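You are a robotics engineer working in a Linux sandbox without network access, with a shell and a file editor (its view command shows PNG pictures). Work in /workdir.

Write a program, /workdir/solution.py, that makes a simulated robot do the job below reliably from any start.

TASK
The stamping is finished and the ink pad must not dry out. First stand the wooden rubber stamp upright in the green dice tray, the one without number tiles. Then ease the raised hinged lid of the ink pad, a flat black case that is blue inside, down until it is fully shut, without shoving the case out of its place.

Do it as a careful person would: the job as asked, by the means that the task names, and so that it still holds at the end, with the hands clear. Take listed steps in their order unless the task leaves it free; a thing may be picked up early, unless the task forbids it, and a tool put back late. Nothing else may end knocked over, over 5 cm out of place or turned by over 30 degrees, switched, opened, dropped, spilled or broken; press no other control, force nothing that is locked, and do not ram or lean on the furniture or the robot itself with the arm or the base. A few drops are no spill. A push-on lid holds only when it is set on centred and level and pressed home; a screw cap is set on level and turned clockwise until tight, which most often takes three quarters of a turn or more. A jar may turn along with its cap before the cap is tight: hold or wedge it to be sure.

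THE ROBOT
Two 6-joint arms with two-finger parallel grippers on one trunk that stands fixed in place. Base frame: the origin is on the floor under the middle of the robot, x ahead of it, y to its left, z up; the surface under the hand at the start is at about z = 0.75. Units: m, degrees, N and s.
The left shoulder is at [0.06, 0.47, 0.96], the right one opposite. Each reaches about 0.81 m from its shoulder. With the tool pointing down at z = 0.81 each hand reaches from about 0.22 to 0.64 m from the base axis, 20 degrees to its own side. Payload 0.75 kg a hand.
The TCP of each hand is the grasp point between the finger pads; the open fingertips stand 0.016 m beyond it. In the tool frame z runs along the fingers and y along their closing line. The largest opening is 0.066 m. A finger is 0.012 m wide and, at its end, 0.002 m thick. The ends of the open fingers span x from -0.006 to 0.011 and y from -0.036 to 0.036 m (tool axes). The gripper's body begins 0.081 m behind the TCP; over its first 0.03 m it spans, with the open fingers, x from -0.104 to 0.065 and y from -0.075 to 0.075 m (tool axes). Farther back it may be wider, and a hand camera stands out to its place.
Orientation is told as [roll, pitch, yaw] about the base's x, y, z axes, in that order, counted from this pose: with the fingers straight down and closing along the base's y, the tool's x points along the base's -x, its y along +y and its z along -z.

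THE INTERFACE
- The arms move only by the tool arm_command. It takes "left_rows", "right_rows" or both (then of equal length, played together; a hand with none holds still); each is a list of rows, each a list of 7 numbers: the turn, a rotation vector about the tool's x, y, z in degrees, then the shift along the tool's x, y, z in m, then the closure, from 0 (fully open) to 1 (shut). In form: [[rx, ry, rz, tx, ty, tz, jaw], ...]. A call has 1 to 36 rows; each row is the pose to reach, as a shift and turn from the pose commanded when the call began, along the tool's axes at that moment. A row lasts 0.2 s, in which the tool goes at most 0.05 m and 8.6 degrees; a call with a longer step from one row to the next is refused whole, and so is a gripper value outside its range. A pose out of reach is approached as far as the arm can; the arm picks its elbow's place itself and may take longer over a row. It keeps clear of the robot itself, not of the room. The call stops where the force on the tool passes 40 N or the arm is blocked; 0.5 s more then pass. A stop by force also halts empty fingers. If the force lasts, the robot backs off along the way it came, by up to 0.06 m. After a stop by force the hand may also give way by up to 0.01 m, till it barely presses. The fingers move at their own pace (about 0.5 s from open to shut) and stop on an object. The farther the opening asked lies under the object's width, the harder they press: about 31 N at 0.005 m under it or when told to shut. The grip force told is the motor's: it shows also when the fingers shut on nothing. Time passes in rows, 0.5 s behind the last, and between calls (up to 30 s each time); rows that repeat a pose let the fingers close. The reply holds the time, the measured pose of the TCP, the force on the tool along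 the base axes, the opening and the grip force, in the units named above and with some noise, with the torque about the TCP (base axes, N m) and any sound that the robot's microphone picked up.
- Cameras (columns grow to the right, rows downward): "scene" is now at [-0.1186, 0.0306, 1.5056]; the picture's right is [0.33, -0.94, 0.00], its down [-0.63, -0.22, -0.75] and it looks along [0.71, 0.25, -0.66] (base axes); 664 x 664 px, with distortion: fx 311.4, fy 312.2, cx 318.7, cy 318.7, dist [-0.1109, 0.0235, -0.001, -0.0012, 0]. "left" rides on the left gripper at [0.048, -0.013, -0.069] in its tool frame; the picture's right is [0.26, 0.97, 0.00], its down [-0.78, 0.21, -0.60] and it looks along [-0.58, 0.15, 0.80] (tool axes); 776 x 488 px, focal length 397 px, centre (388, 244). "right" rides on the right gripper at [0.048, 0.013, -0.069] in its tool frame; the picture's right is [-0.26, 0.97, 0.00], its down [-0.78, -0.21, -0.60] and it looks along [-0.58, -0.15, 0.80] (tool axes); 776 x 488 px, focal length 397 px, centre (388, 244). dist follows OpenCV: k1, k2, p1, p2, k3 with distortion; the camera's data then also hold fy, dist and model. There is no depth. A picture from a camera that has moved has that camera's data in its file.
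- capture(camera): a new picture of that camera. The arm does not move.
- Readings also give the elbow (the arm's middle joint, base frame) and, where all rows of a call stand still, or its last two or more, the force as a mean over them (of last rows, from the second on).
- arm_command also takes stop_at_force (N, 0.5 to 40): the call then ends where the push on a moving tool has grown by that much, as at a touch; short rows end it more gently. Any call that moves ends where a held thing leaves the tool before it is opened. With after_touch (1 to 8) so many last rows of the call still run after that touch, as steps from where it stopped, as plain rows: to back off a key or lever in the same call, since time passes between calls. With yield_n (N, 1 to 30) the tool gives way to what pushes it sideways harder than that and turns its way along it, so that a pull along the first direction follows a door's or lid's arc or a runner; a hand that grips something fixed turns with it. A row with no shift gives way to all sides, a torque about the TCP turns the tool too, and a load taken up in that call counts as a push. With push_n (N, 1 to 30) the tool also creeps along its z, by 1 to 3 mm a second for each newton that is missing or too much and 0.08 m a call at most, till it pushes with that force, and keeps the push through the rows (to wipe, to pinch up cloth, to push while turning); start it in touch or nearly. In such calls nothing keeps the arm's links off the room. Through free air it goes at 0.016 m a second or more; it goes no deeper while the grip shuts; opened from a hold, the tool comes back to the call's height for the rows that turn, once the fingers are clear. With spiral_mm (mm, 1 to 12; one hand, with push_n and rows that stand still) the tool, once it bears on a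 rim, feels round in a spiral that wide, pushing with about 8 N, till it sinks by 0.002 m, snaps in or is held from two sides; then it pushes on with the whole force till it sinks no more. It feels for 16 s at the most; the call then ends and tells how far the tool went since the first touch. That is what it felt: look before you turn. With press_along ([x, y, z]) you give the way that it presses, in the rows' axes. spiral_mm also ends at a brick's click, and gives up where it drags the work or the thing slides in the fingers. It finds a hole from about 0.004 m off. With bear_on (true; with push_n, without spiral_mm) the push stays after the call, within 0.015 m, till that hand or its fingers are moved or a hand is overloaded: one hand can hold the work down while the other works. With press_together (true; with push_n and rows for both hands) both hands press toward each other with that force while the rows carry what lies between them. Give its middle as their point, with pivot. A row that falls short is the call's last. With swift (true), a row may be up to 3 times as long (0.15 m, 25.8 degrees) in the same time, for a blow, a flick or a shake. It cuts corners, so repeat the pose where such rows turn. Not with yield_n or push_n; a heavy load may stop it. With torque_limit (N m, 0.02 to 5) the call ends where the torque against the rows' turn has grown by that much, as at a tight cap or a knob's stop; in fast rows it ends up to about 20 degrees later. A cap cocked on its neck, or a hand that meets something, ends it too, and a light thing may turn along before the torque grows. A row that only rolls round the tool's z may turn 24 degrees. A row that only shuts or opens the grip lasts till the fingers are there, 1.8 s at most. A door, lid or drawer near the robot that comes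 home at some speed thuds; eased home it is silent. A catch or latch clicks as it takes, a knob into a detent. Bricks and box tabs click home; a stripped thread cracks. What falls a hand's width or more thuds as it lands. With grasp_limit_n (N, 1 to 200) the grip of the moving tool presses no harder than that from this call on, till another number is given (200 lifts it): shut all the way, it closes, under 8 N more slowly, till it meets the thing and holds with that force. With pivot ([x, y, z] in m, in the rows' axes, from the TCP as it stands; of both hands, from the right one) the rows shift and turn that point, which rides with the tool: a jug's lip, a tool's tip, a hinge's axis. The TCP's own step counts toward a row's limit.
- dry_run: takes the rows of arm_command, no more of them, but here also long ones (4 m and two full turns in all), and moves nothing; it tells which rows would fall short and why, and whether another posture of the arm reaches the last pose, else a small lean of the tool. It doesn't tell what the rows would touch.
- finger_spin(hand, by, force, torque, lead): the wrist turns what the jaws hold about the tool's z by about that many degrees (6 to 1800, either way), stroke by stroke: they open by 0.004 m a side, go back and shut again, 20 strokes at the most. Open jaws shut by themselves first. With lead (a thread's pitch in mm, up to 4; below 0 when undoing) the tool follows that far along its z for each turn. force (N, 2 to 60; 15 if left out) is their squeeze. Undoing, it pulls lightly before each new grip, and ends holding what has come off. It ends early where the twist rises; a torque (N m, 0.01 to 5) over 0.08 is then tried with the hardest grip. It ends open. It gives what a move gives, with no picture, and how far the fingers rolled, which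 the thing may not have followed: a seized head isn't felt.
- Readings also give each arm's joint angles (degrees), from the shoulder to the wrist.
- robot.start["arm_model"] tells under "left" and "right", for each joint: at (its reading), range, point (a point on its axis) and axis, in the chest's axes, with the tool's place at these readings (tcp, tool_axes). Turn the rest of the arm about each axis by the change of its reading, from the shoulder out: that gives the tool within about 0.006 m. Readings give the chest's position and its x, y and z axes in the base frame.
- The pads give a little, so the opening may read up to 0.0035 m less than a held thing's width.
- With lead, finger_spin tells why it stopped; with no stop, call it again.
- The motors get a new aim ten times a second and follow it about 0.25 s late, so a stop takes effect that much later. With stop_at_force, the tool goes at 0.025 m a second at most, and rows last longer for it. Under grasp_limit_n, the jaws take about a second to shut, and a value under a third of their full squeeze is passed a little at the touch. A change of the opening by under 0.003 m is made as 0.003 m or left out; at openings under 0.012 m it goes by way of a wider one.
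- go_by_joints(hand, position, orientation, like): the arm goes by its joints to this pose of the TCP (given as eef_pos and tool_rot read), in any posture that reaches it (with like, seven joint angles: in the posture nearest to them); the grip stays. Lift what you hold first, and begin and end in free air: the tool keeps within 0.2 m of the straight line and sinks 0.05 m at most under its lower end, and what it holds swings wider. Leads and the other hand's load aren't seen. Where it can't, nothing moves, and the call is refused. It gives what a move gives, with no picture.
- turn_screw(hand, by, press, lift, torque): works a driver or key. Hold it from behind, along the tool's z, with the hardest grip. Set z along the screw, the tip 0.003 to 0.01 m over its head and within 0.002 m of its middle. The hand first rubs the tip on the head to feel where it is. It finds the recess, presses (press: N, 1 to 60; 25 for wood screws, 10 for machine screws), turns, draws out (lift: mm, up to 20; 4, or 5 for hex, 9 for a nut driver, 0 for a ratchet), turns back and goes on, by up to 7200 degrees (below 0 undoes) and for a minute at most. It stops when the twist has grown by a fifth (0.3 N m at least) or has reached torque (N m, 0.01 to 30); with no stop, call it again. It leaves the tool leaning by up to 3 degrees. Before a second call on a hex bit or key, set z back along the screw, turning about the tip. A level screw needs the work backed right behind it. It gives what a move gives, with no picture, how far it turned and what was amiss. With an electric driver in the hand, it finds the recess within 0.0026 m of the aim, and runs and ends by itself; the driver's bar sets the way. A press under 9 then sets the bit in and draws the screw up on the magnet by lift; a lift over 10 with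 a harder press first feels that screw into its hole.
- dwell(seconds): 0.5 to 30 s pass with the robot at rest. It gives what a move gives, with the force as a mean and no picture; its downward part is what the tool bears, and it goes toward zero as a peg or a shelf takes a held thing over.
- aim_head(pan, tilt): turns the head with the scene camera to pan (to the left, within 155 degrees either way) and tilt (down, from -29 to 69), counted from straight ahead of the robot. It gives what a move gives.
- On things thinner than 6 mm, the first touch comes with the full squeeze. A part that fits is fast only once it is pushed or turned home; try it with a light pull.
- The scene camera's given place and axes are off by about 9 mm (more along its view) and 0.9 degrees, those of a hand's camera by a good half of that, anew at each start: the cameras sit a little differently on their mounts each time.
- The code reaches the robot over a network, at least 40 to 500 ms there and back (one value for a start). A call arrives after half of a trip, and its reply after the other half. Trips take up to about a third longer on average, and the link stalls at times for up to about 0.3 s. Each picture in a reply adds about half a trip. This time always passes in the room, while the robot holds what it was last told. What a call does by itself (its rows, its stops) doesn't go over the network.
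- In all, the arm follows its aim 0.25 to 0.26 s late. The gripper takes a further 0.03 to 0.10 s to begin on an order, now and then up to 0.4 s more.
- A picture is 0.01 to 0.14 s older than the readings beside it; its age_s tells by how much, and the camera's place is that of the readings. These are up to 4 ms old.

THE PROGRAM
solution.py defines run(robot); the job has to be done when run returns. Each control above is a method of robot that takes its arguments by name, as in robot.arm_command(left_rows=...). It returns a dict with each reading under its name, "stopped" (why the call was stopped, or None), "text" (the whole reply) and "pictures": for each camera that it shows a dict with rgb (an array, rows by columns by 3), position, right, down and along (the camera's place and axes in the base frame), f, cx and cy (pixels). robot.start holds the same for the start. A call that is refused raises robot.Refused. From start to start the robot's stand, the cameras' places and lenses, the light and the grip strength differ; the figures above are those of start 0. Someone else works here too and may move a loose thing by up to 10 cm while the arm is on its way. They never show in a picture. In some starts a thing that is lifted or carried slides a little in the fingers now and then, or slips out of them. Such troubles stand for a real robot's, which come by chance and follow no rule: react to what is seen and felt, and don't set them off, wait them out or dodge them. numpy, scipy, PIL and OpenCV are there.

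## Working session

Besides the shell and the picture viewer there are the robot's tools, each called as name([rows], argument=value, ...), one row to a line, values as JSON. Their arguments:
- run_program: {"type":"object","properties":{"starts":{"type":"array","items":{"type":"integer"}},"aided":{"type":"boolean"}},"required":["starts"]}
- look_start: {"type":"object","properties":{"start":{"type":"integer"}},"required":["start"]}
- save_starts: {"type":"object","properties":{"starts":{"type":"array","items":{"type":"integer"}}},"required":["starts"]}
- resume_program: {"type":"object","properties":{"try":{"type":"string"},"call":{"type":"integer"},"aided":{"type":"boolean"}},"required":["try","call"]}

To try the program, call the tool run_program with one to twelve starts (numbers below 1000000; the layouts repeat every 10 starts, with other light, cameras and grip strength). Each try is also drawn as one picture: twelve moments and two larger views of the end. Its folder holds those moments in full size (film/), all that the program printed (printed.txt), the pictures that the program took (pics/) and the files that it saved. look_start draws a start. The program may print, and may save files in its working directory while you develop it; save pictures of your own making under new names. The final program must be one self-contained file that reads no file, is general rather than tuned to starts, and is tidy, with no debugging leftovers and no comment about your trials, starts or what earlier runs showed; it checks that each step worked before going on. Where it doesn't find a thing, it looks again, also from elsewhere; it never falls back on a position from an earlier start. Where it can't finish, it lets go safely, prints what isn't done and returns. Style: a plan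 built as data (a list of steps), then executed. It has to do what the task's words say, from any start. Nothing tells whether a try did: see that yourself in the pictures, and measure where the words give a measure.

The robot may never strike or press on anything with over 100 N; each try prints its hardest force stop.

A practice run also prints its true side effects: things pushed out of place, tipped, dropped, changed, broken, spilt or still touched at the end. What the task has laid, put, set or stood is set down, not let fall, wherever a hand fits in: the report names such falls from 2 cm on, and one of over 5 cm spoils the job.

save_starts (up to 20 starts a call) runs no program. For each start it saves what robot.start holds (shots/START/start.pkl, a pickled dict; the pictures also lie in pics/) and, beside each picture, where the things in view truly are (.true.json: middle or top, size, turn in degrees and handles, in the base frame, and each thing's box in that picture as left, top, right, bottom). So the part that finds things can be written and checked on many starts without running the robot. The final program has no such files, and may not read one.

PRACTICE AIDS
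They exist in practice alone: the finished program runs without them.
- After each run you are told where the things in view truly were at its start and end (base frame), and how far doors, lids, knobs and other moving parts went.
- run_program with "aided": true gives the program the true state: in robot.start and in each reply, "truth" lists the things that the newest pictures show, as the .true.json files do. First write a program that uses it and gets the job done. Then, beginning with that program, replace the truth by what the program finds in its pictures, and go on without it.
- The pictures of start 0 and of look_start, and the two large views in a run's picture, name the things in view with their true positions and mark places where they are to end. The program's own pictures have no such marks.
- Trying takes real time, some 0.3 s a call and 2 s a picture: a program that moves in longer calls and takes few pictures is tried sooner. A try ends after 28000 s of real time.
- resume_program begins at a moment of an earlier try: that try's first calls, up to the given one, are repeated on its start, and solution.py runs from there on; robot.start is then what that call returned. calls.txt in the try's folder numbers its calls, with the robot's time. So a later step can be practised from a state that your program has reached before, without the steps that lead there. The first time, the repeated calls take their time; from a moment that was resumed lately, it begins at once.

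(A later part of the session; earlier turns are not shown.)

```bash
cd /workdir && cat src/3_vision.py src/4_arm.py
```

```text
# ---------------------------------------------------------------- pictures

def ramp(values, low, high):
    return np.clip((values - low) / (high - low), 0, 1).astype(np.float32)


COLOURS = {  # each from the logarithms of red, green and blue to a likeness between 0 and 1
    "blue": lambda r, g, b: ramp(b - np.maximum(r, g), 0.2, 0.75),
    "green": lambda r, g, b: ramp(np.minimum(g - r, g - b + 0.2), 0.05, 0.35),
    "varnish": lambda r, g, b: ramp(np.minimum(g - b, r - g + 0.2) + 0.5 * np.maximum(np.minimum(r, g) - 4.4, 0), 0.0, 0.35),
    "grey": lambda r, g, b: 1 - ramp(np.maximum(r, g) - np.minimum(np.minimum(r, g), b), 0.05, 0.3),
}


def log_colours(rgb):
    return np.log(cv2.GaussianBlur(rgb.astype(np.float32), (0, 0), 0.8) + 8)


def colour_cast(logs):
    """The tint of pixels that are grey on the whole."""
    logs = logs.reshape(-1, 3)
    return np.median(logs - logs[:, 1:2], 0)


def sample(image, pixels):
    return map_coordinates(image, [pixels[..., 1], pixels[..., 0]], order=1, mode="nearest")


def camera_pose(picture):
    axes = np.column_stack([picture["right"], picture["down"], picture["along"]])
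    return Pose(np.array(picture["position"], float), Rotation.from_matrix(axes).as_matrix())


class View:
    """A picture and where it was taken from.

    A hand's camera is placed by the tool's reading, which is turned by `skew` about the TCP
    to give the true attitude, and by the camera's `mount` on the tool.
    """

    def __init__(self, picture, holder=None, mount=ORIGIN, skew=np.eye(3), cast=0.0, fingers=()):
        self.holder = holder or camera_pose(picture)
        self.mount = mount
        self.skew = skew
        self.focal = np.array([picture["f"], picture.get("fy", picture["f"])])
        self.centre = np.array([picture["cx"], picture["cy"]])
        self.radial = np.array(picture.get("dist", np.zeros(5)))[:2]
        self.logs = log_colours(picture["rgb"]) - np.float32(cast)
        self.size = np.array(self.logs.shape[1::-1])
        self.likeness = {}
        self.fingers = fingers

    def skewed(self, skew):
        other = copy(self)
        other.skew, other.hidden = skew, self.hidden
        return other

    def tool(self, skew=None):
        return Pose(self.holder.place, (self.skew if skew is None else skew) @ self.holder.axes)

    def camera(self, skew=None):
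        return self.tool(skew) @ self.mount

    def colour(self, name):
        if name not in self.likeness:
            self.likeness[name] = COLOURS[name](*np.moveaxis(self.logs, 2, 0))
        return self.likeness[name]

    def project(self, points, skew=None):
        seen = self.camera(skew).local(points)
        flat = seen[..., :2] / np.maximum(seen[..., 2:], 0.005)
        square = np.minimum((flat ** 2).sum(-1, keepdims=True), 4)
        return flat * (1 + self.radial[0] * square + self.radial[1] * square ** 2) * self.focal + self.centre

    def on_level(self, pixels, height):
        """The points at that height that show at these pixels."""
        flat = bent = (np.asarray(pixels) - self.centre) / self.focal
        for _ in range(8):
            square = (flat ** 2).sum(-1, keepdims=True)
            flat = bent / (1 + self.radial[0] * square + self.radial[1] * square ** 2)
        camera = self.camera()
        rays = np.concatenate([flat, np.ones_like(flat[..., :1])], -1) @ camera.axes.T
        return camera.place + rays * (height - camera.place[2]) / np.minimum(rays[..., 2:], -0.05)

    def mask(self, parts):
        image = np.zeros(self.size[::-1], np.uint8)
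        for part in parts:
            cv2.fillConvexPoly(image, cv2.convexHull(np.round(self.project(part)).astype(np.int32)), 1)
        return image

    @cached_property
    def hidden(self):
        """Where the fingers or the picture's border keep an edge from being seen."""
        image = self.mask(self.tool().carry(part) for part in self.fingers)
        image[[0, -1]] = image[:, [0, -1]] = 1
        return cv2.dilate(image, np.ones((9, 9), np.uint8))

    def pick(self, image, pixels):
        pixels = np.clip(np.round(pixels), 0, self.size - 1).astype(int)
        return image[pixels[..., 1], pixels[..., 0]]


@dataclass
class Outline:
    """Points along a layer's visible outline, each lying between two corners of its parts."""
    first: np.ndarray
    second: np.ndarray
    share: np.ndarray
    normals: np.ndarray

    def points(self, layer):
        corners = np.vstack(layer.parts)
        return corners[self.first] * (1 - self.share[:, None]) + corners[self.second] * self.share[:, None]


def trace(view, layer, spacing=4.0, clip=True):
    pieces, offset = [], 0
    for part in layer.parts:
        pixels = view.project(part).astype(np.float32)
        hull = cv2.convexHull(pixels, returnPoints=False).ravel()
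        sides = pixels[np.roll(hull, -1)] - pixels[hull]
        lengths = norm(sides, axis=1)
        ends = np.cumsum(lengths)
        along = np.linspace(0, ends[-1], int(np.clip(ends[-1] / spacing, 16, 600)), endpoint=False)
        side = np.minimum(np.searchsorted(ends, along, side="right"), len(hull) - 1)
        share = 1 - (ends[side] - along) / np.maximum(lengths[side], 1e-6)
        pieces.append((offset + hull[side], offset + np.roll(hull, -1)[side], share,
                       unit(sides[side][:, ::-1] * [1, -1])))
        offset += len(part)
    outline = Outline(*map(np.concatenate, zip(*pieces)))
    pixels = view.project(outline.points(layer))
    seen = view.pick(view.mask(layer.parts + layer.blockers), pixels + 2 * outline.normals) == 0
    seen &= view.pick(view.mask(layer.blockers), pixels - 2 * outline.normals) == 0
    if clip:
        seen &= view.pick(view.hidden, pixels) == 0
    return Outline(outline.first[seen], outline.second[seen], outline.share[seen], outline.normals[seen])


def snap(image, pixels, normals, reach):
    """The nearest clear outward fall of the image along each normal, and whether there is one."""
    steps = np.arange(-reach - 1.5, reach + 1.51, 0.5)
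    lines = pixels[:, None] + steps[:, None] * normals[:, None]
    tangents = (normals[:, ::-1] * [1, -1])[:, None]
    profile = np.mean([sample(image, lines + k * tangents) for k in (-1.5, 0, 1.5)], 0)
    fall, steps = profile[:, :-6] - profile[:, 6:], steps[3:-3]
    best = np.argmax(fall * (1 - 0.4 * (steps / reach) ** 2), 1)
    peak = fall[np.arange(len(fall)), best]
    weights = np.clip(fall - peak[:, None] / 2, 0, None) * (np.abs(steps - steps[best, None]) <= 2.5)
    offsets = (weights * steps).sum(1) / np.maximum(weights.sum(1), 1e-9)
    return pixels + offsets[:, None] * normals, peak > 0.15


@dataclass(frozen=True)
class Match:
    pose: Pose
    skew: np.ndarray
    support: float  # the share of the visible outline that lies on an edge
    count: int  # how many points of the outline lie on an edge


def fit(view, model, guess, place, attitude=(0, 0, 0), skew=0.0, lid=0.0, start=None, reaches=(10, 6, 4, 3)):
    """Bring the model's outline onto the picture's edges.

    place, attitude, skew and lid tell how far off the guess and the view's skew may be.
    """
    slack = np.concatenate([np.broadcast_to(s, n) for s, n in ((place, 3), (attitude, 3), (skew, 3), (lid, 1))])
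    free = slack > 0

    def state(x):
        change = np.zeros(10)
        change[free] = x * slack[free]
        pose = Pose(guess.place + change[:3], turn(change[3:6]) @ guess.axes, guess.lid + change[9])
        return pose, turn(change[6:9]) @ view.skew

    def misfit(x):
        pose, skewed = state(x)
        return np.concatenate([((view.project(o.points(layer), skewed) - edges) * o.normals).sum(1)[found]
                               for layer, o, (edges, found) in zip(model(pose), outlines, snapped)])

    def cost(x):
        errors = misfit(x) / scale
        return np.concatenate([np.sign(errors) * np.sqrt(np.log1p(errors ** 2)), x])

    start = start or guess
    x = np.r_[start.place - guess.place, turn_vector(start.axes @ guess.axes.T), 0, 0, 0, start.lid - guess.lid]
    x = x[free] / slack[free]
    for reach in reaches:
        pose, skewed = state(x)
        trial = view.skewed(skewed)
        layers = model(pose)
        outlines = [trace(trial, layer) for layer in layers]
        snapped = [snap(view.colour(layer.colour), trial.project(o.points(layer)), o.normals, reach)
                   for layer, o in zip(layers, outlines)]
        scale = max(reach / 4, 1.0)
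        x = least_squares(cost, x, method="lm", max_nfev=25 * len(x), xtol=1e-4, ftol=1e-4).x
    count = int((np.abs(misfit(x)) < 1.5).sum())
    return Match(*state(x), count / max(sum(len(o.share) for o in outlines), 1), count)


def search(view, model, guesses, radius, step, keep=3):
    """Slide each guess over a level grid; the poses whose outlines have the most contrast."""
    ticks = np.arange(-round(radius / step), round(radius / step) + 1) * step
    shifts = box(ticks, ticks, [0])
    soft, ranked = {}, []
    for guess in guesses:
        contrast, count = np.zeros(len(shifts)), 1
        for layer in model(guess):
            if layer.colour not in soft:
                soft[layer.colour] = cv2.GaussianBlur(view.colour(layer.colour), (0, 0), 1.5)
            outline = trace(view, layer, spacing=8, clip=False)
            pixels = view.project(outline.points(layer) + shifts[:, None])
            fall = (view.pick(soft[layer.colour], pixels - 4 * outline.normals)
                    - view.pick(soft[layer.colour], pixels + 4 * outline.normals))
            contrast += (fall * (view.pick(view.hidden, pixels) == 0)).sum(1)
            count += len(outline.share)
        ranked.append((contrast.max() / count, guess.shifted(shifts[contrast.argmax()])))
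    return [pose for _, pose in sorted(ranked, key=lambda entry: -entry[0])[:keep]]


def patches(view, colour, height, size):
    """Level rectangles of that colour and about that size, the best first."""
    mask = cv2.morphologyEx((view.colour(colour) > 0.55).astype(np.uint8), cv2.MORPH_CLOSE, np.ones((5, 5), np.uint8))
    found = []
    for contour in cv2.findContours(mask, cv2.RETR_EXTERNAL, cv2.CHAIN_APPROX_NONE)[0]:
        if cv2.contourArea(contour) < 40:
            continue
        middle, sides, yaw = cv2.minAreaRect(view.on_level(contour[:, 0], height)[:, :2].astype(np.float32))
        if sides[0] < sides[1]:
            sides, yaw = sides[::-1], yaw + 90
        mismatch = np.abs(np.log(np.maximum(sides, 1e-3) / np.asarray(size))).max()
        if mismatch < 0.35:
            found.append((mismatch, Pose(np.array([*middle, height]), turn(((yaw + 90) % 180 - 90) * Z))))
    return [pose for _, pose in sorted(found, key=lambda entry: entry[0])]


def within(view, image, part):
    """The image's values where a convex part shows."""
    return image[view.mask([part]) > 0]


def is_plain_tray(view, tray):
    """The whole floor is bare felt, and no pale number tiles stand along the rim."""
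    felt = view.colour("green") > 0.55
    floor = within(view, felt, tray_space(tray, -0.015))
    paleness = view.logs[..., :2].min(2) - np.median(view.logs[..., 1][felt & (view.mask([tray_space(tray)]) > 0)])
    return floor.mean() > 0.8 and within(view, paleness > 0.5, tray_space(tray, 0.01, 0.06)).mean() < 0.1


# ---------------------------------------------------------------- the arm

FINGERS_DOWN = np.diag([-1.0, 1.0, -1.0])
SHOULDERS = {"left": np.array([0.06, 0.47, 0.96]), "right": np.array([0.06, -0.47, 0.96])}
WRIST = np.array([0, 0, -0.2])  # in the tool's axes
WRIST_REACH = 0.575
ROW_TIME = 0.2
ROWS_A_CALL = 36
TURN_A_ROW = 5.0
PLAY = np.array([0.12, 1.0, 0, 0.3, 0, 0.2, 0])  # about how far each joint's command leads before friction yields
LEARNING = np.array([0.6, 1.0, 0, 0.6, 0.4, 0.5, 0.4])  # how much of a joint's newly seen lead is believed


def leaning(heading, lean, roll=0.0):
    """Tool axes with the fingers pointing down and leaning toward that heading."""
    return turn(heading * Z) @ turn(-lean * Y) @ turn(roll * Z) @ FINGERS_DOWN


class Arm:
    """One arm and its camera. Poses have the places that the arm reads and true attitudes."""

    def __init__(self, robot, side):
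        self.robot, self.side = robot, side
        self.shoulder = SHOULDERS[side]
        self.reading = robot.start
        self.commanded = self.measured
        self.leads = {1: PLAY, -1: -PLAY}  # by the way that a joint turns
        self.gap = WIDEST
        self.skew = np.eye(3)
        self.told_mount = self.measured.inverse @ camera_pose(robot.start["pictures"][side])
        self.mount = self.told_mount
        self.cast = 0.0

    def read(self, name):
        return self.reading[f"{self.side}_{name}"]

    @property
    def measured(self):
        axes = Rotation.from_euler("xyz", self.read("tool_rot"), degrees=True).as_matrix() @ FINGERS_DOWN
        return Pose(np.array(self.read("eef_pos"), float), axes)

    @property
    def pose(self):
        """Where the hand is."""
        return Pose(self.measured.place, self.skew @ self.measured.axes)

    @property
    def aim(self):
        """Where the hand was last told to go."""
        return Pose(self.commanded.place, self.skew @ self.commanded.axes)

    def as_read(self, pose):
        return Pose(pose.place, self.skew.T @ pose.axes)

    def heading_to(self, place):
        return bearing(place - self.shoulder)

    def easiest(self, poses):
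        """The first pose that is well within reach, or else the nearest one."""
        return min(poses, key=lambda pose: max(norm(pose.carry(WRIST) - self.shoulder), WRIST_REACH))

    def jacobian(self):
        """The TCP's shift and turn for one degree of each joint."""
        model = self.robot.start["arm_model"][self.side]
        link = Pose(np.array(self.robot.start["chest position"]), np.array(self.robot.start["chest axes"]).T)
        columns = []
        for at, point, axis, angle in zip(model["at"], model["point"], model["axis"], self.read("joint angles")):
            along, swing = link.axes @ axis, turn((angle - at) * np.array(axis))
            columns.append([*np.radians(np.cross(along, self.measured.place - link.carry(point))), *along])
            link = link @ Pose(point - swing @ point, swing)
        return np.array(columns).T

    def send(self, poses):
        for first in range(0, len(poses), ROWS_A_CALL):
            part = poses[first:first + ROWS_A_CALL]
            changes = [self.commanded.inverse @ pose for pose in part]
            rows = np.array([[*turn_vector(change.axes), *change.place, 1 - self.gap / WIDEST] for change in changes])
            self.reading = self.robot.arm_command(**{f"{self.side}_rows": rows.tolist()})
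            self.commanded = part[-1]
            if self.reading["stopped"] or "out of reach" in self.reading["text"]:
                self.commanded = self.measured
                raise Trouble(f"the arm stopped: {self.reading['stopped'] or 'out of reach'}")

    def move(self, *waypoints, speed=0.1, hold=0):
        """A plain move, which may end a centimetre or two off."""
        poses = self.commanded.way_through([self.as_read(pose) for pose in waypoints], speed * ROW_TIME, TURN_A_ROW)
        self.send(poses + poses[-1:] * hold)

    def nudge(self, goal, speed):
        """A short, exact move: each joint is given the lead that it needs, and that lead is learnt."""
        start, goal, jacobian = self.measured, self.as_read(goal), self.jacobian()
        to_joints = np.linalg.pinv(jacobian, rcond=1e-4)
        change, lead = to_joints @ start.twist_to(goal), to_joints @ start.twist_to(self.commanded)
        ways = np.where(PLAY > 0, np.sign(change) * (np.abs(change) > 0.04), 1)
        needed = np.select([ways == way for way in self.leads], list(self.leads.values()), lead)
        taut = self.commanded.way_through([start.twisted(jacobian @ needed)], 0.008, 1.0)
        onward = taut[-1].way_through([goal.twisted(jacobian @ needed)], speed * ROW_TIME, 1.5)
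        self.send(taut + onward + onward[-1:] * 3)
        lead = to_joints @ self.measured.twist_to(self.commanded)
        self.leads = {way: known + (ways == way) * LEARNING * (lead - known) for way, known in self.leads.items()}

    def glide(self, *waypoints, speed, stride=0.01, within=None):
        """Follow straight lines closely, and go on correcting the end till it is within that distance."""
        for pose in self.pose.way_through(waypoints, stride, TURN_A_ROW):
            self.nudge(pose, speed)
        for _ in range(4):
            if within and norm(self.pose.place - waypoints[-1].place) > within:
                self.nudge(waypoints[-1], min(speed, 0.005))

    def creep(self, place, speed):
        """Inch on till that place is passed. The attitude's command is left alone, as any change may jerk the wrist."""
        course = unit(place - self.pose.place)
        for _ in range(30):
            rest = place - self.pose.place
            if rest @ course < 0.001:
                return
            self.send([self.commanded.shifted(row * ROW_TIME * speed * unit(rest)) for row in range(1, 26)])

    def set_gap(self, gap):
        self.gap = min(gap, WIDEST)
        self.send([self.commanded] * 4)

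    def picture(self):
        return self.robot.capture(camera=self.side)["pictures"][self.side]

    def look(self):
        picture = self.picture()
        return View(picture, camera_pose(picture) @ self.told_mount.inverse, self.mount, self.skew, self.cast,
                    finger_parts(self.read("gripper_width"), 0, 0.06))

    def viewpoint(self, target, distance, heading):
        """A pose from which the camera has the target in its clear view above the fingers."""
        outward = self.heading_to(target)
        sight = self.mount.carry(distance * unit(np.array([0, -0.24, 1])))
        attitudes = [leaning(outward, lean, heading - outward) for lean in (0, 10, 20, 30, 40)]
        return self.easiest([Pose(target - axes @ sight, axes) for axes in attitudes])

    def calibrate(self, pictures):
        """Find how the camera really sits, and its tint, from the open fingers in these pictures."""
        view = View(pictures[0], ORIGIN, self.told_mount)
        on_fingers = view.mask(finger_parts(WIDEST, 0.012, 0.05, -0.003)) > 0
        cast = colour_cast(np.vstack([log_colours(picture["rgb"])[on_fingers] for picture in pictures]))
        view.likeness["grey"] = np.mean([View(picture, cast=cast).colour("grey") for picture in pictures], 0)
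        depths = [ORIGIN.shifted(depth * Z) for depth in np.linspace(-0.014, 0.014, 15)]
        matches = [fit(view, fingertips, ORIGIN, place=0.005, attitude=0.3, start=start, reaches=(8, 5, 3))
                   for start in search(view, fingertips, depths, radius=0.012, step=0.001)]
        best = max(matches, key=lambda match: match.support)
        if best.support < 0.75:
            raise Trouble("the fingers do not stand out in the hand camera's pictures")
        self.mount, self.cast = best.pose.inverse @ self.told_mount, cast
```

```bash
cd /workdir && cat src/5_job.py src/6_plan.py
```

```text
# ---------------------------------------------------------------- the job

CLEAR_HEIGHT = TABLE + 0.16  # the TCP passes over the stamp, the lid and the tray at this height
KNOB_IN_HAND = np.array([0.003, 0, 0.002])
APPROACH = unit(np.array([-0.4, 0, 0.92]))  # in the tool's axes; keeps the stamp in the camera's view
GRIP_LEAN = 35.0
FINGERTIP = np.array([0.004, 0, 0.019])  # as far as a fingertip bears

SHUT = 10.0  # a lid that seems lower than this cannot stay up by itself
TAB_REACH = 0.0775
TAB_ANGLE = 3.5  # how far the tab's end stands above the lid's plane, seen from the hinge
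# The way of the lower finger while the tab rests on it: angle, depth and speed. The depth only lessens,
# or the tab would wedge and shove the case. The tip leaves between the case's front edge and the tab's end.
LOWERING = [(17, 0.012, 0.0003), (13, 0.010, 0.00025), (9, 0.0085, 0.00015),
            (5.5, 0.0073, 0.00006), (1.5, 0.0065, 0.00006), (-1, 0.004, 0.00006)]


def best_of(matches, support, count):
    good = [match for match in matches if match.support >= support and match.count >= count]
    return max(good, key=lambda match: match.support * match.count, default=None)


class Job:
    """What is known of the things, and the steps that act on them."""

    def __init__(self, robot):
        self.robot = robot
        self.arms = {side: Arm(robot, side) for side in SHOULDERS}
        self.arm = None
        self.tray = self.pad = self.stamp = None
        self.held = None  # the stamp's pose in the tool's axes
        self.head_error = np.zeros(3)  # what the head camera's places lack
        self.finger_pictures = []

    def holds_stamp(self):
        return self.held is not None

    def lid_is_down(self):
        return self.pad.lid < SHUT

    # -------- looking round

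    def spread_arms(self):
        for arm in self.arms.values():
            arm.move(Pose(np.array([0.30, np.sign(arm.shoulder[1]) * 0.40, TABLE + 0.33]), FINGERS_DOWN))

    def head_view(self):
        picture = self.robot.capture(camera="scene")["pictures"]["scene"]
        return View(picture, cast=colour_cast(log_colours(picture["rgb"])))

    def scan(self, finder, name):
        """Turn the head from place to place till the finder sees its thing."""
        for pan, tilt in ((0, 55), (20, 50), (-20, 50), (0, 40), (45, 45), (-45, 45)):
            self.robot.aim_head(pan=pan, tilt=tilt)
            found = finder(self.head_view())
            if found:
                return found
        raise Trouble(f"the head camera does not show {name}")

    @staticmethod
    def tray_in(view):
        trays = patches(view, "green", TABLE + TRAY_HEIGHT, TRAY_FLOOR)
        return next((tray for tray in trays if is_plain_tray(view, tray)), None)

    @staticmethod
    def pad_in(view):
        guesses = [Pose(patch.place, patch.axes @ turn(flip * Z), 110.0) for flip in (0, 180)
                   for patch in patches(view, "blue", TABLE + PAD_HEIGHT, np.ptp(BLUE_FACE, axis=0)[:2])]
        best = best_of([fit(view, ink_pad, guess, (0.005, 0.005, 0), (0, 0, 4), lid=10, reaches=(4, 3, 3))
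                        for guess in guesses], support=0.4, count=15)
        return best and best.pose

    def spot_pad(self):
        self.pad = self.scan(self.pad_in, "the open ink pad")
        self.arm = self.arms["right" if self.pad.axes[1, 1] > 0 else "left"]  # the side that the lid faces

    def beside_pad(self, distance):
        """A place over the table on the working arm's side of the ink pad."""
        return np.array([self.pad.place[0] - 0.06, self.pad.place[1] + np.sign(self.arm.shoulder[1]) * distance,
                         CLEAR_HEIGHT])

    def travel(self, goal):
        """Go to a pose by a way that passes over everything near the pad and the tray."""
        arm = self.arm
        over = [pose.shifted(max(CLEAR_HEIGHT - pose.place[2], 0) * Z) for pose in (arm.aim, goal)]
        arm.move(over[0], speed=0.05)
        arm.move(over[1], hold=2)
        if goal.place[2] < CLEAR_HEIGHT:
            arm.move(goal, speed=0.04, hold=2)

    def calibrate(self):
        for _ in range(3):
            number = len(self.finger_pictures)
            self.travel(Pose(self.beside_pad(0.14 + 0.02 * (number % 3)), leaning(17 * (number % 5) - 25, 0)))
            self.finger_pictures.append(self.arm.picture())
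        self.arm.calibrate(self.finger_pictures)

    def look_down_on(self, target, heading, distance=0.25):
        self.travel(self.arm.viewpoint(target, distance, heading))
        return self.arm.look()

    def locate_pad(self, view, radius, lids):
        """Fit the whole ink pad; as it lies level, this also tells the hand's true attitude."""
        guesses = [Pose(self.pad.place, turn(yaw * Z) @ self.pad.axes, lid) for yaw in (-6, 0, 6) for lid in lids]
        starts = search(view, ink_pad, guesses, radius, step=0.004, keep=4)
        best = best_of([fit(view, ink_pad, replace(start, axes=self.pad.axes), 0.02, (0, 0, 1.5), skew=4, lid=15,
                            reaches=(14, 10, 6, 4, 3)) for start in starts], support=0.6, count=100)
        if best:
            self.pad, self.arm.skew = best.pose, best.skew
        return best

    def find_pad(self):
        for distance, radius, swing in ((0.20, 0.05, 0), (0.28, 0.14, 0), (0.28, 0.14, 30), (0.28, 0.14, -30)):
            heading = (bearing(self.pad.axes[:, 0]) + 90) % 180 - 90 + swing
            view = self.look_down_on(self.pad.carry([0, 0.02, 0.03]), heading, distance)
            if self.locate_pad(view, radius, (self.pad.lid, 0, 80, 110, 140)):
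                return
        raise Trouble("the hand camera does not show the ink pad")

    def step_aside(self):
        self.travel(replace(self.arm.aim, place=self.beside_pad(0.08)))

    def measure_pad(self):
        """The pad is seen by both cameras, which ties the head's places to the hand's."""
        from_head = self.pad.place
        self.find_pad()
        self.step_aside()
        if norm(self.scan(self.pad_in, "the open ink pad").place - from_head) > 0.015:
            raise Trouble("the ink pad has been moved meanwhile")
        self.head_error = self.pad.place - from_head

    def find_tray(self):
        self.step_aside()
        self.tray = self.scan(self.tray_in, "the plain green tray").shifted(self.head_error)

    def check_tray(self):
        view = self.head_view()
        tray, felt = self.tray.shifted(-self.head_error), view.colour("green") > 0.55
        inside, about = (within(view, felt, tray_space(tray, margin)).sum() for margin in (0.01, 0.12))
        if inside <= 0.95 * about:
            raise Trouble("the tray is no longer where it was seen")

    # -------- the stamp

    def locate_stamp(self, view, guesses, radius, step, attitude, support=0.7):
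        starts = search(view, rubber_stamp, guesses, radius, step, keep=4)
        best = best_of([fit(view, rubber_stamp, start, 0.012, attitude) for start in starts], support, count=35)
        return best and best.pose

    def stamp_near(self, view, spot):
        standing = [Pose(np.array([*spot[:2], self.pad.place[2] + KNOB_HEIGHT]), turn(yaw * Z))
                    for yaw in range(0, 180, 15)]
        return self.locate_stamp(view, standing, 0.10, 0.004, (2, 2, 8))

    def find_stamp(self):
        likely = self.stamp.place if self.stamp else self.pad.place
        around = [likely + shift for shift in (0.12 * X, -0.12 * X, 0.12 * Y, -0.12 * Y)]
        for spot in (likely, self.pad.place, self.tray.place, *around):
            spot = np.array([*spot[:2], TABLE + 0.03])
            stamp = self.stamp_near(self.look_down_on(spot, self.arm.heading_to(spot)), spot)
            if stamp:
                self.stamp = stamp
                return
        raise Trouble("the hand camera does not show the stamp")

    def grip_stamp(self):
        arm = self.arm
        axes = leaning(arm.heading_to(self.stamp.place), GRIP_LEAN)

        def short_of_knob(distance):
            return Pose(self.stamp.place - axes @ (KNOB_IN_HAND + distance * APPROACH), axes)

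        def look_again(radius):
            guesses = [self.stamp.shifted(rise * radius * Z) for rise in (-0.3, 0, 0.3)]
            stamp = self.locate_stamp(arm.look(), guesses, radius, radius / 12, 3, support=0.55)
            if not stamp:
                raise Trouble("the stamp is no longer where it was seen")
            self.stamp = replace(self.stamp, place=stamp.place)

        self.travel(short_of_knob(0.08))
        look_again(0.03)
        arm.set_gap(0.054)
        arm.glide(short_of_knob(0.03), speed=0.02, stride=0.03)
        look_again(0.012)
        arm.glide(short_of_knob(0), speed=0.012, stride=0.016)
        look_again(0.008)
        arm.glide(short_of_knob(0), speed=0.005, within=0.0015)
        self.held = arm.pose.inverse @ self.stamp
        arm.set_gap(0)
        self.check_grip()

    def check_grip(self):
        if not 0.018 < self.arm.read("gripper_width") < 0.036:
            raise Trouble("the stamp's knob is not between the fingers")

    def over_tray(self, height):
        """The hand's pose that has the stamp upright, that high over the tray and well clear of its rim."""
        arm = self.arm
        axes = leaning(arm.heading_to(self.tray.place), GRIP_LEAN)
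        up = axes @ self.held.axes[:, 2]
        axes = turn(unit(np.cross(up, Z)) * angle_between(up, Z)) @ axes
        room = TRAY_FLOOR / 2 - 0.05
        toward_arm = np.clip(self.tray.local(arm.shoulder)[:2], -room, room)
        knobs = [self.tray.carry([*part * toward_arm, KNOB_HEIGHT]) for part in (-0.3, 0, 0.35, 0.7, 1)]
        return arm.easiest([Pose(knob - axes @ self.held.place, axes) for knob in knobs]).shifted(height * Z)

    def carry_stamp(self):
        arm = self.arm
        over_lid = self.over_tray(TAB_REACH + 0.03)
        arm.move(arm.aim.shifted((over_lid.place[2] - arm.aim.place[2]) * Z), speed=0.04)
        self.check_grip()
        arm.move(over_lid, speed=0.06, hold=4)
        self.check_grip()
        self.check_tray()

    def feel_down(self, least, most):
        """Sink in small steps till the stamp stands, between these depths; then take most of the push off again.

        It stands when the hand stalls and bears clearly more than the joints' friction gave in free air.
        """
        arm = self.arm
        top, forces, friction = arm.pose.place[2], [], np.inf
        while top - arm.pose.place[2] < most and arm.pose.place[2] - arm.aim.place[2] < 0.04:
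            before = arm.pose.place[2]
            arm.move(arm.aim.shifted(-0.004 * Z), speed=0.005, hold=2)
            height = arm.pose.place[2]
            forces.append(arm.read("mean force")[2])
            if before - height > 0.002:
                friction = max(forces)
            elif top - height > least and forces[-1] > friction + 2:
                arm.move(arm.aim.shifted((height - arm.aim.place[2] - 0.004) * Z), speed=0.01)
                return
        raise Trouble("the stamp does not come to stand at the height where it should")

    def set_stamp_down(self):
        arm = self.arm
        arm.glide(self.over_tray(0.05), speed=0.03, stride=0.03)
        self.check_tray()
        arm.glide(self.over_tray(0.025), speed=0.02, stride=0.016)
        self.feel_down(0.01, 0.05)
        self.check_grip()
        self.let_go()

    def let_go(self):
        arm = self.arm
        self.stamp, self.held = arm.pose @ self.held, None
        arm.set_gap(0.054)
        arm.glide(arm.pose.shifted(0.025 * Z - 0.04 * arm.pose.axes[:, 2]), speed=0.025, stride=0.03)
        arm.set_gap(WIDEST)

    def check_stamp(self):
        self.find_stamp()
        inside = np.abs(self.tray.local(self.stamp.place)[:2]) < TRAY_FLOOR / 2 - 0.02
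        if not inside.all() or angle_between(self.stamp.axes[:, 2], Z) > 10:
            raise Trouble("the stamp does not stand upright in the tray")

    # -------- the lid

    def at_lid(self, angle, depth, aside=0.0):
        """The hand's pose with its fingers sloping down toward the hinge, and closing across it.

        The tab's end, when at that angle, lies `depth` in from the fingertips and `aside` from
        the middle between them, toward the lower finger.
        """
        slope = np.interp(angle, (58, 115, 155), (62, 90, 115))
        axes = self.pad.axes @ turn((90 - slope) * X) @ FINGERS_DOWN
        between_tips = self.pad.carry(HINGE - turn(-angle * X) @ (TAB_REACH * Y)) + axes @ [0, aside, depth]
        if self.pad.axes[0, 0] < 0:  # keep the camera on the robot's side
            axes = axes @ turn(180 * Z)
        attitudes = [axes @ turn(-lean * Y) for lean in range(0, 30, 3)]  # leaning along the hinge gives more reach
        return self.arm.easiest([Pose(between_tips - axes @ FINGERTIP, axes) for axes in attitudes])

    def astride(self, lid, depth):
        return self.at_lid(lid + TAB_ANGLE, depth)

    def track_pad(self, lid, slack=0.004):
        """Refit the ink pad from close by, where only a part of it shows."""
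        view = self.arm.look()
        guesses = [replace(self.pad.shifted(rise * slack * Z), lid=lid + more) for rise in (-1, 0, 1) for more in (-4, 0, 4)]
        matches = [fit(view, ink_pad, replace(self.pad, lid=lid), slack, skew=250 * slack, lid=6, start=start,
                       reaches=(16, 10, 6, 4, 3)) for start in search(view, ink_pad, guesses, 3 * slack, slack / 2, keep=5)]
        best = best_of(matches, support=0.65, count=100)
        if best:
            self.pad, self.arm.skew = best.pose, best.skew
        return best

    def straddle_lid(self):
        arm = self.arm
        arm.move(self.astride(self.pad.lid, -0.037), speed=0.04)
        arm.set_gap(0.036)
        for depth in (-0.027, -0.007):
            arm.glide(self.astride(self.pad.lid, depth), speed=0.015, stride=0.02)
            if not self.track_pad(self.pad.lid):
                raise Trouble("the ink pad is no longer where it was seen")
        arm.glide(self.astride(self.pad.lid, 0.016), speed=0.008, within=0.002)
        arm.set_gap(0.028)

    def swing_lid(self, start, end, speed):
        lids = np.linspace(start, end, int(abs(end - start) / 6) + 2)[1:]
        self.arm.glide(*[self.astride(lid, np.interp(lid, (55, 100), (0.024, 0.016))) for lid in lids], speed=speed)

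    def tip_lid(self):
        """The upper finger pushes the lid till its own weight lays it on the lower one."""
        arm = self.arm
        stops = np.linspace(self.pad.lid, 62, int(max(self.pad.lid - 62, 0) / 30) + 2)
        for start, end in zip(stops, stops[1:]):
            self.swing_lid(start, end, 0.007)
            if not self.track_pad(end + 7) or self.pad.lid > end + 18:
                raise Trouble("the lid has not come along with the fingers")
        arm.set_gap(0.018)
        self.swing_lid(62, 40, 0.003)

    def lower_lid(self):
        arm = self.arm
        for gap in (0.022, 0.026, 0.030, 0.034):  # so that the upper finger ends above the shut lid
            arm.set_gap(gap)
        aside = arm.read("gripper_width") / 2
        self.track_pad(26)
        arm.nudge(self.at_lid(22, 0.0135, aside), 0.003)
        for angle, depth, speed in LOWERING:
            if angle > 8:
                self.track_pad(angle + 2, slack=0.001)
            arm.creep(self.at_lid(angle, depth, aside).place, speed)
        outward = -self.pad.axes[:, 1]
        arm.glide(arm.pose.shifted(0.008 * outward), speed=0.003)
        arm.glide(arm.pose.shifted(0.02 * outward + 0.03 * Z), speed=0.015, stride=0.02)
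        arm.set_gap(WIDEST)
        self.pad = replace(self.pad, lid=0.0)

    def check_lid(self):
        self.find_pad()
        if not self.lid_is_down():
            raise Trouble("the lid is not shut")

    # -------- getting clear

    def withdraw(self):
        """Lift the hand clear, with the stamp if that is still in it."""
        arm = self.arm
        if not arm:
            return
        if self.holds_stamp() and arm.read("gripper_width") < 0.01:
            self.stamp, self.held = arm.pose @ self.held, None
        if not self.holds_stamp():
            arm.set_gap(max(arm.read("gripper_width"), 0.036))
        self.travel(arm.aim.shifted(max(CLEAR_HEIGHT + 0.03 - arm.aim.place[2], 0) * Z))
        if not self.holds_stamp():
            arm.set_gap(WIDEST)

    def give_up(self):
        """Stand the stamp down, if it is in the hand, and get clear."""
        if self.holds_stamp():
            self.travel(replace(self.arm.aim, place=self.beside_pad(0.12) - 0.06 * Z))
            self.feel_down(0.01, 0.08)
            self.let_go()
        self.withdraw()


# ---------------------------------------------------------------- the plan

@dataclass(frozen=True)
class Step:
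    name: str
    action: object  # raises Trouble where its own check fails
    back_to: str = ""  # the step to go on from after trouble; by default this one
    unless: object = bool  # tells when the step is not needed; by default it always is


def make_plan(job):
    return [
        Step("move the arms out of the view", job.spread_arms),
        Step("find the ink pad", job.spot_pad),
        Step("calibrate the hand camera", job.calibrate),
        Step("measure the ink pad", job.measure_pad, "move the arms out of the view"),
        Step("find the tray", job.find_tray),
        Step("find the stamp", job.find_stamp, unless=job.holds_stamp),
        Step("grip the stamp", job.grip_stamp, "find the stamp", unless=job.holds_stamp),
        Step("carry the stamp over the tray", job.carry_stamp, "find the tray"),
        Step("stand the stamp in the tray", job.set_stamp_down, "find the tray"),
        Step("see that the stamp stands in the tray", job.check_stamp, "find the tray"),
        Step("find the lid", job.find_pad),
        Step("put a finger on each side of the lid", job.straddle_lid, "find the lid", unless=job.lid_is_down),
        Step("tip the lid onto the lower finger", job.tip_lid, "find the lid", unless=job.lid_is_down),
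        Step("ease the lid down", job.lower_lid, "find the lid", unless=job.lid_is_down),
        Step("see that the lid is shut", job.check_lid, "find the lid"),
        Step("move the hand clear", job.withdraw),
    ]


def attempt(name, action, troubles):
    try:
        action()
    except troubles as trouble:
        print(f"Could not {name}: {trouble}")
        return False
    return True


def execute(plan, recover, troubles, setbacks=8):
    """Run the steps, going back after trouble; returns the names of those that are left undone."""
    names = [step.name for step in plan]
    position = 0
    while position < len(plan) and setbacks >= 0:
        step = plan[position]
        if step.unless() or attempt(step.name, step.action, troubles):
            position += 1
        else:
            position, setbacks = names.index(step.back_to or step.name), setbacks - 1
            attempt("get clear", recover, troubles)
    return names[position:]


def run(robot):
    job = Job(robot)
    troubles = (Trouble, robot.Refused)
    undone = execute(make_plan(job), job.withdraw, troubles)
    if undone:
        attempt("let go safely", job.give_up, troubles)
        print("Not done: " + "; ".join(undone))
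    else:
        print("The stamp stands in the tray and the ink pad is shut.")
```

```bash
cd /workdir && cat exp/dbg.py && cat exp/e17.py && ls runs | tail -20 && cat runs/027_start54/printed.txt
```

```text
# ======== debugging wrapper (practice only)
import pickle, sys, traceback
np.set_printoptions(precision=1, suppress=True, linewidth=160)
LOG = []; OUT = []; NOW = {'truth': {}, 'step': '', 'clock': 0}
def say(*a): OUT.append(' '.join(map(str, a)))
def T(name): return NOW['truth'].get(name, {})
class Spy:
    def __init__(s, robot): s.r = robot; s.Refused = robot.Refused; s.start = robot.start; s.keep('start', {}, robot.start)
    def keep(s, name, kw, rep):
        for t in rep.get('truth') or []:
            n = t['name'] + ('top' if 'top' in t else ''); old = NOW['truth'].get(n)
            if old and n in ('dice tray', 'ink pad') and np.abs(np.subtract(old['centre'], t['centre'])).max() > .004: print('# MOVED', NOW['step'], n, old['centre'], t['centre'], t['yaw'])
            if old and n == 'rubber stamp' and not NOW.get('job', lambda: None)() and np.abs(np.subtract(old['centre'], t['centre'])).max() > .006: print('# stamp', NOW['step'], t['centre'], t['yaw'], t['tilt'])
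            NOW['truth'][n] = t
        NOW['clock'] = rep.get('clock', NOW['clock'])
        rep = dict(rep); rep['pictures'] = {k: dict(v, rgb=cv2.imencode('.png', v['rgb'], [cv2.IMWRITE_PNG_COMPRESSION, 1])[1]) for k, v in rep.get('pictures', {}).items()}
        LOG.append(('call', NOW['step'], name, kw, rep))
        if rep.get('heard'): (say if globals().get('QUIET') else print)('# heard', NOW['step'], rep['heard'], NOW['clock'])
        if name == 'arm_command' and NOW.get('job', lambda: None)(): say('    held', NOW['clock'], T('rubber stamp').get('centre'), T('rubber stamp').get('tilt'), T('rubber stamp').get('yaw'), rep['right_eef_pos'], rep['right_gripper_width'], rep.get('right_mean force'))
    def __getattr__(s, name):
        def call(**kw):
            rep = getattr(s.r, name)(**kw); s.keep(name, kw, rep); return rep
        return call
_best_of = best_of
def best_of(matches, support, count):
    b = _best_of(matches, support, count); who = sys._getframe(1).f_code.co_name
    m = b or max(matches, key=lambda m: m.support, default=None)
    if m:
        t = T('rubber stamp').get('handles', [None])[0] if 'stamp' in who else T('ink pad').get('centre') and np.add(T('ink pad')['centre'], [0, 0, .003])
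        say(' ', who, 'OK' if b else 'FAIL', 'sup %.2f n %d' % (m.support, m.count), 'off', None if t is None else (m.pose.place - t) * 1e3, 'rot', turn_vector(m.pose.axes), 'skew', turn_vector(m.skew), 'lid %.1f' % m.pose.lid, T('ink pad lid').get('now'), 'others', [round(x.support, 2) for x in matches])
        LOG.append(('fit', NOW['step'], who, dict(place=m.pose.place, axes=m.pose.axes, lid=m.pose.lid, skew=m.skew, support=m.support, count=m.count, ok=bool(b)), None))
    return b
_nudge = Arm.nudge
def nudge(s, goal, speed):
    _nudge(s, goal, speed); e = goal.twist_to(s.pose); j = NOW['J']; extra = ''
    if 'lid' in NOW['step']:
        side = 1 if j.pad.axes[0, 0] > 0 else -1
        tip = j.pad.local(s.pose.carry(FINGERTIP - side * Y * s.read('gripper_width') / 2)) - HINGE
        extra = 'tip %.1f %.1f lid %s pad %s %s' % (-tip[1] * 1e3, tip[2] * 1e3, T('ink pad lid').get('now'), T('ink pad').get('centre'), T('ink pad').get('yaw'))
    say('    nudge', len(LOG), '%.1f' % NOW['clock'], e[:3] * 1e3, e[3:], 'sh %.2f %.2f el %.2f %.2f' % (s.leads[1][1], s.leads[-1][1], s.leads[1][3], s.leads[-1][3]), extra)
Arm.nudge = nudge
_make_plan = make_plan
def make_plan(job):
    NOW['job'] = lambda: job.held; NOW['J'] = job
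    def wrap(step):
        def action():
            NOW['step'] = step.name; say('==', step.name, NOW['clock'], T('rubber stamp').get('centre'), T('rubber stamp').get('tilt'))
            try: step.action()
            except Trouble as e: say('TROUBLE', e); raise
            finally:
                if step.name == 'find the tray' and job.tray: say('  tray', job.tray.place * 1e3, turn_vector(job.tray.axes), T('dice traytop').get('top'))
                if 'calibrate' in step.name:
                    a = job.arm; say('  mount', (a.mount.place - a.told_mount.place) * 1e3, a.cast * 100)
                    LOG.append(('cal', '', '', dict(mount=(a.mount.place, a.mount.axes), told=(a.told_mount.place, a.told_mount.axes), cast=a.cast), None))
        return replace(step, action=action)
    return [wrap(s) for s in _make_plan(job)]
_run = run
def run(robot):
    try: _run(Spy(robot))
    except Exception: print(traceback.format_exc()[-900:])
    finally:
        pickle.dump(LOG, open('log2.pkl', 'wb')); open('dbg.txt', 'w').write('\n'.join(OUT) + '\n')

_mp = make_plan
def make_plan(job):
    rng = np.random.default_rng(int(abs(job.robot.start['left_eef_pos'][0]) * 1e4 + abs(job.robot.start['right_wrist_force'][0]) * 10))
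    done = set()
    def shift(name, lo=0.015):
        a = rng.uniform(0, 6.28); r = rng.uniform(lo, 0.1) if rng.random() < .6 else rng.uniform(lo, .035)
        d = r * np.array([np.cos(a), np.sin(a), 0]); print('# FAKE', name, (d * 1e3).round()[:2])
        setattr(job, name, getattr(job, name).shifted(d))
    def slip():
        arm = job.arm; print('# FAKE slip')
        arm.glide(arm.pose.shifted(.015 * Z), speed=.02, stride=.02)
        arm.set_gap(.05); arm.glide(arm.pose.shifted(.05 * Z), speed=.03, stride=.03); arm.set_gap(0)
    after = {'calibrate the hand camera': lambda: shift('pad'), 'find the stamp': lambda: shift('stamp'), 'grip the stamp': slip,
             'find the lid': lambda: shift('pad')}
    count = {}
    def wrap(step):
        def action():
            step.action(); count[step.name] = count.get(step.name, 0) + 1
            if step.name in after and count[step.name] == 1: after[step.name]()
            if step.name == 'grip the stamp' and count[step.name] == 2: shift('tray')
        return replace(step, action=action)
    return [wrap(s) for s in _mp(job)]
024_start43
024_start44
025_start31
025_start35
025_start39
025_start40
025_start41
025_start43
026_start45
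026_start46
026_start47
026_start48
026_start49
026_start50
027_start51
027_start52
027_start53
027_start54
027_start55
027_start56
# FAKE pad [-21. -17.]
Could not measure the ink pad: the ink pad has been moved meanwhile
# FAKE stamp [ 12. -26.]
# FAKE slip
Could not carry the stamp over the tray: the stamp's knob is not between the fingers
# FAKE tray [-7. 33.]
Could not carry the stamp over the tray: the arm stopped: out of reach
Could not get clear: the arm stopped: out of reach
# FAKE pad [96. 12.]
Could not put a finger on each side of the lid: the arm stopped: out of reach
Could not get clear: the arm stopped: out of reach
Could not find the lid: the arm stopped: out of reach
Could not get clear: the arm stopped: out of reach
Could not find the lid: the arm stopped: out of reach
Could not get clear: the arm stopped: out of reach
# heard ease the lid down thud 603.9
Could not ease the lid down: the arm stopped: stopped in row 25 (right hand): the force on the tool passed its limit at 40 N (the readings are from after the stop); the commanded pose is now the measured one
The stamp stands in the tray and the ink pad is shut.
```

```bash
cd /workdir && grep -n -i "reach\|stretch" runs/027_start54/*.txt | cut -c1-400 | head -20; grep -l -i "out of reach" runs/*/*.txt | head -30; cat runs/027_start54/calls.txt | head -5
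```

```text
runs/027_start54/dbg.txt:64:TROUBLE the arm stopped: out of reach
runs/027_start54/dbg.txt:101:TROUBLE the arm stopped: out of reach
runs/027_start54/dbg.txt:103:TROUBLE the arm stopped: out of reach
runs/027_start54/dbg.txt:105:TROUBLE the arm stopped: out of reach
runs/027_start54/printed.txt:7:Could not carry the stamp over the tray: the arm stopped: out of reach
runs/027_start54/printed.txt:8:Could not get clear: the arm stopped: out of reach
runs/027_start54/printed.txt:10:Could not put a finger on each side of the lid: the arm stopped: out of reach
runs/027_start54/printed.txt:11:Could not get clear: the arm stopped: out of reach
runs/027_start54/printed.txt:12:Could not find the lid: the arm stopped: out of reach
runs/027_start54/printed.txt:13:Could not get clear: the arm stopped: out of reach
runs/027_start54/printed.txt:14:Could not find the lid: the arm stopped: out of reach
runs/027_start54/printed.txt:15:Could not get clear: the arm stopped: out of reach
runs/027_start54/dbg.txt
runs/027_start54/printed.txt
1 3.5 s arm_command
2 7.1 s arm_command
3 8.3 s aim_head
4 8.5 s capture
5 9.4 s arm_command
```

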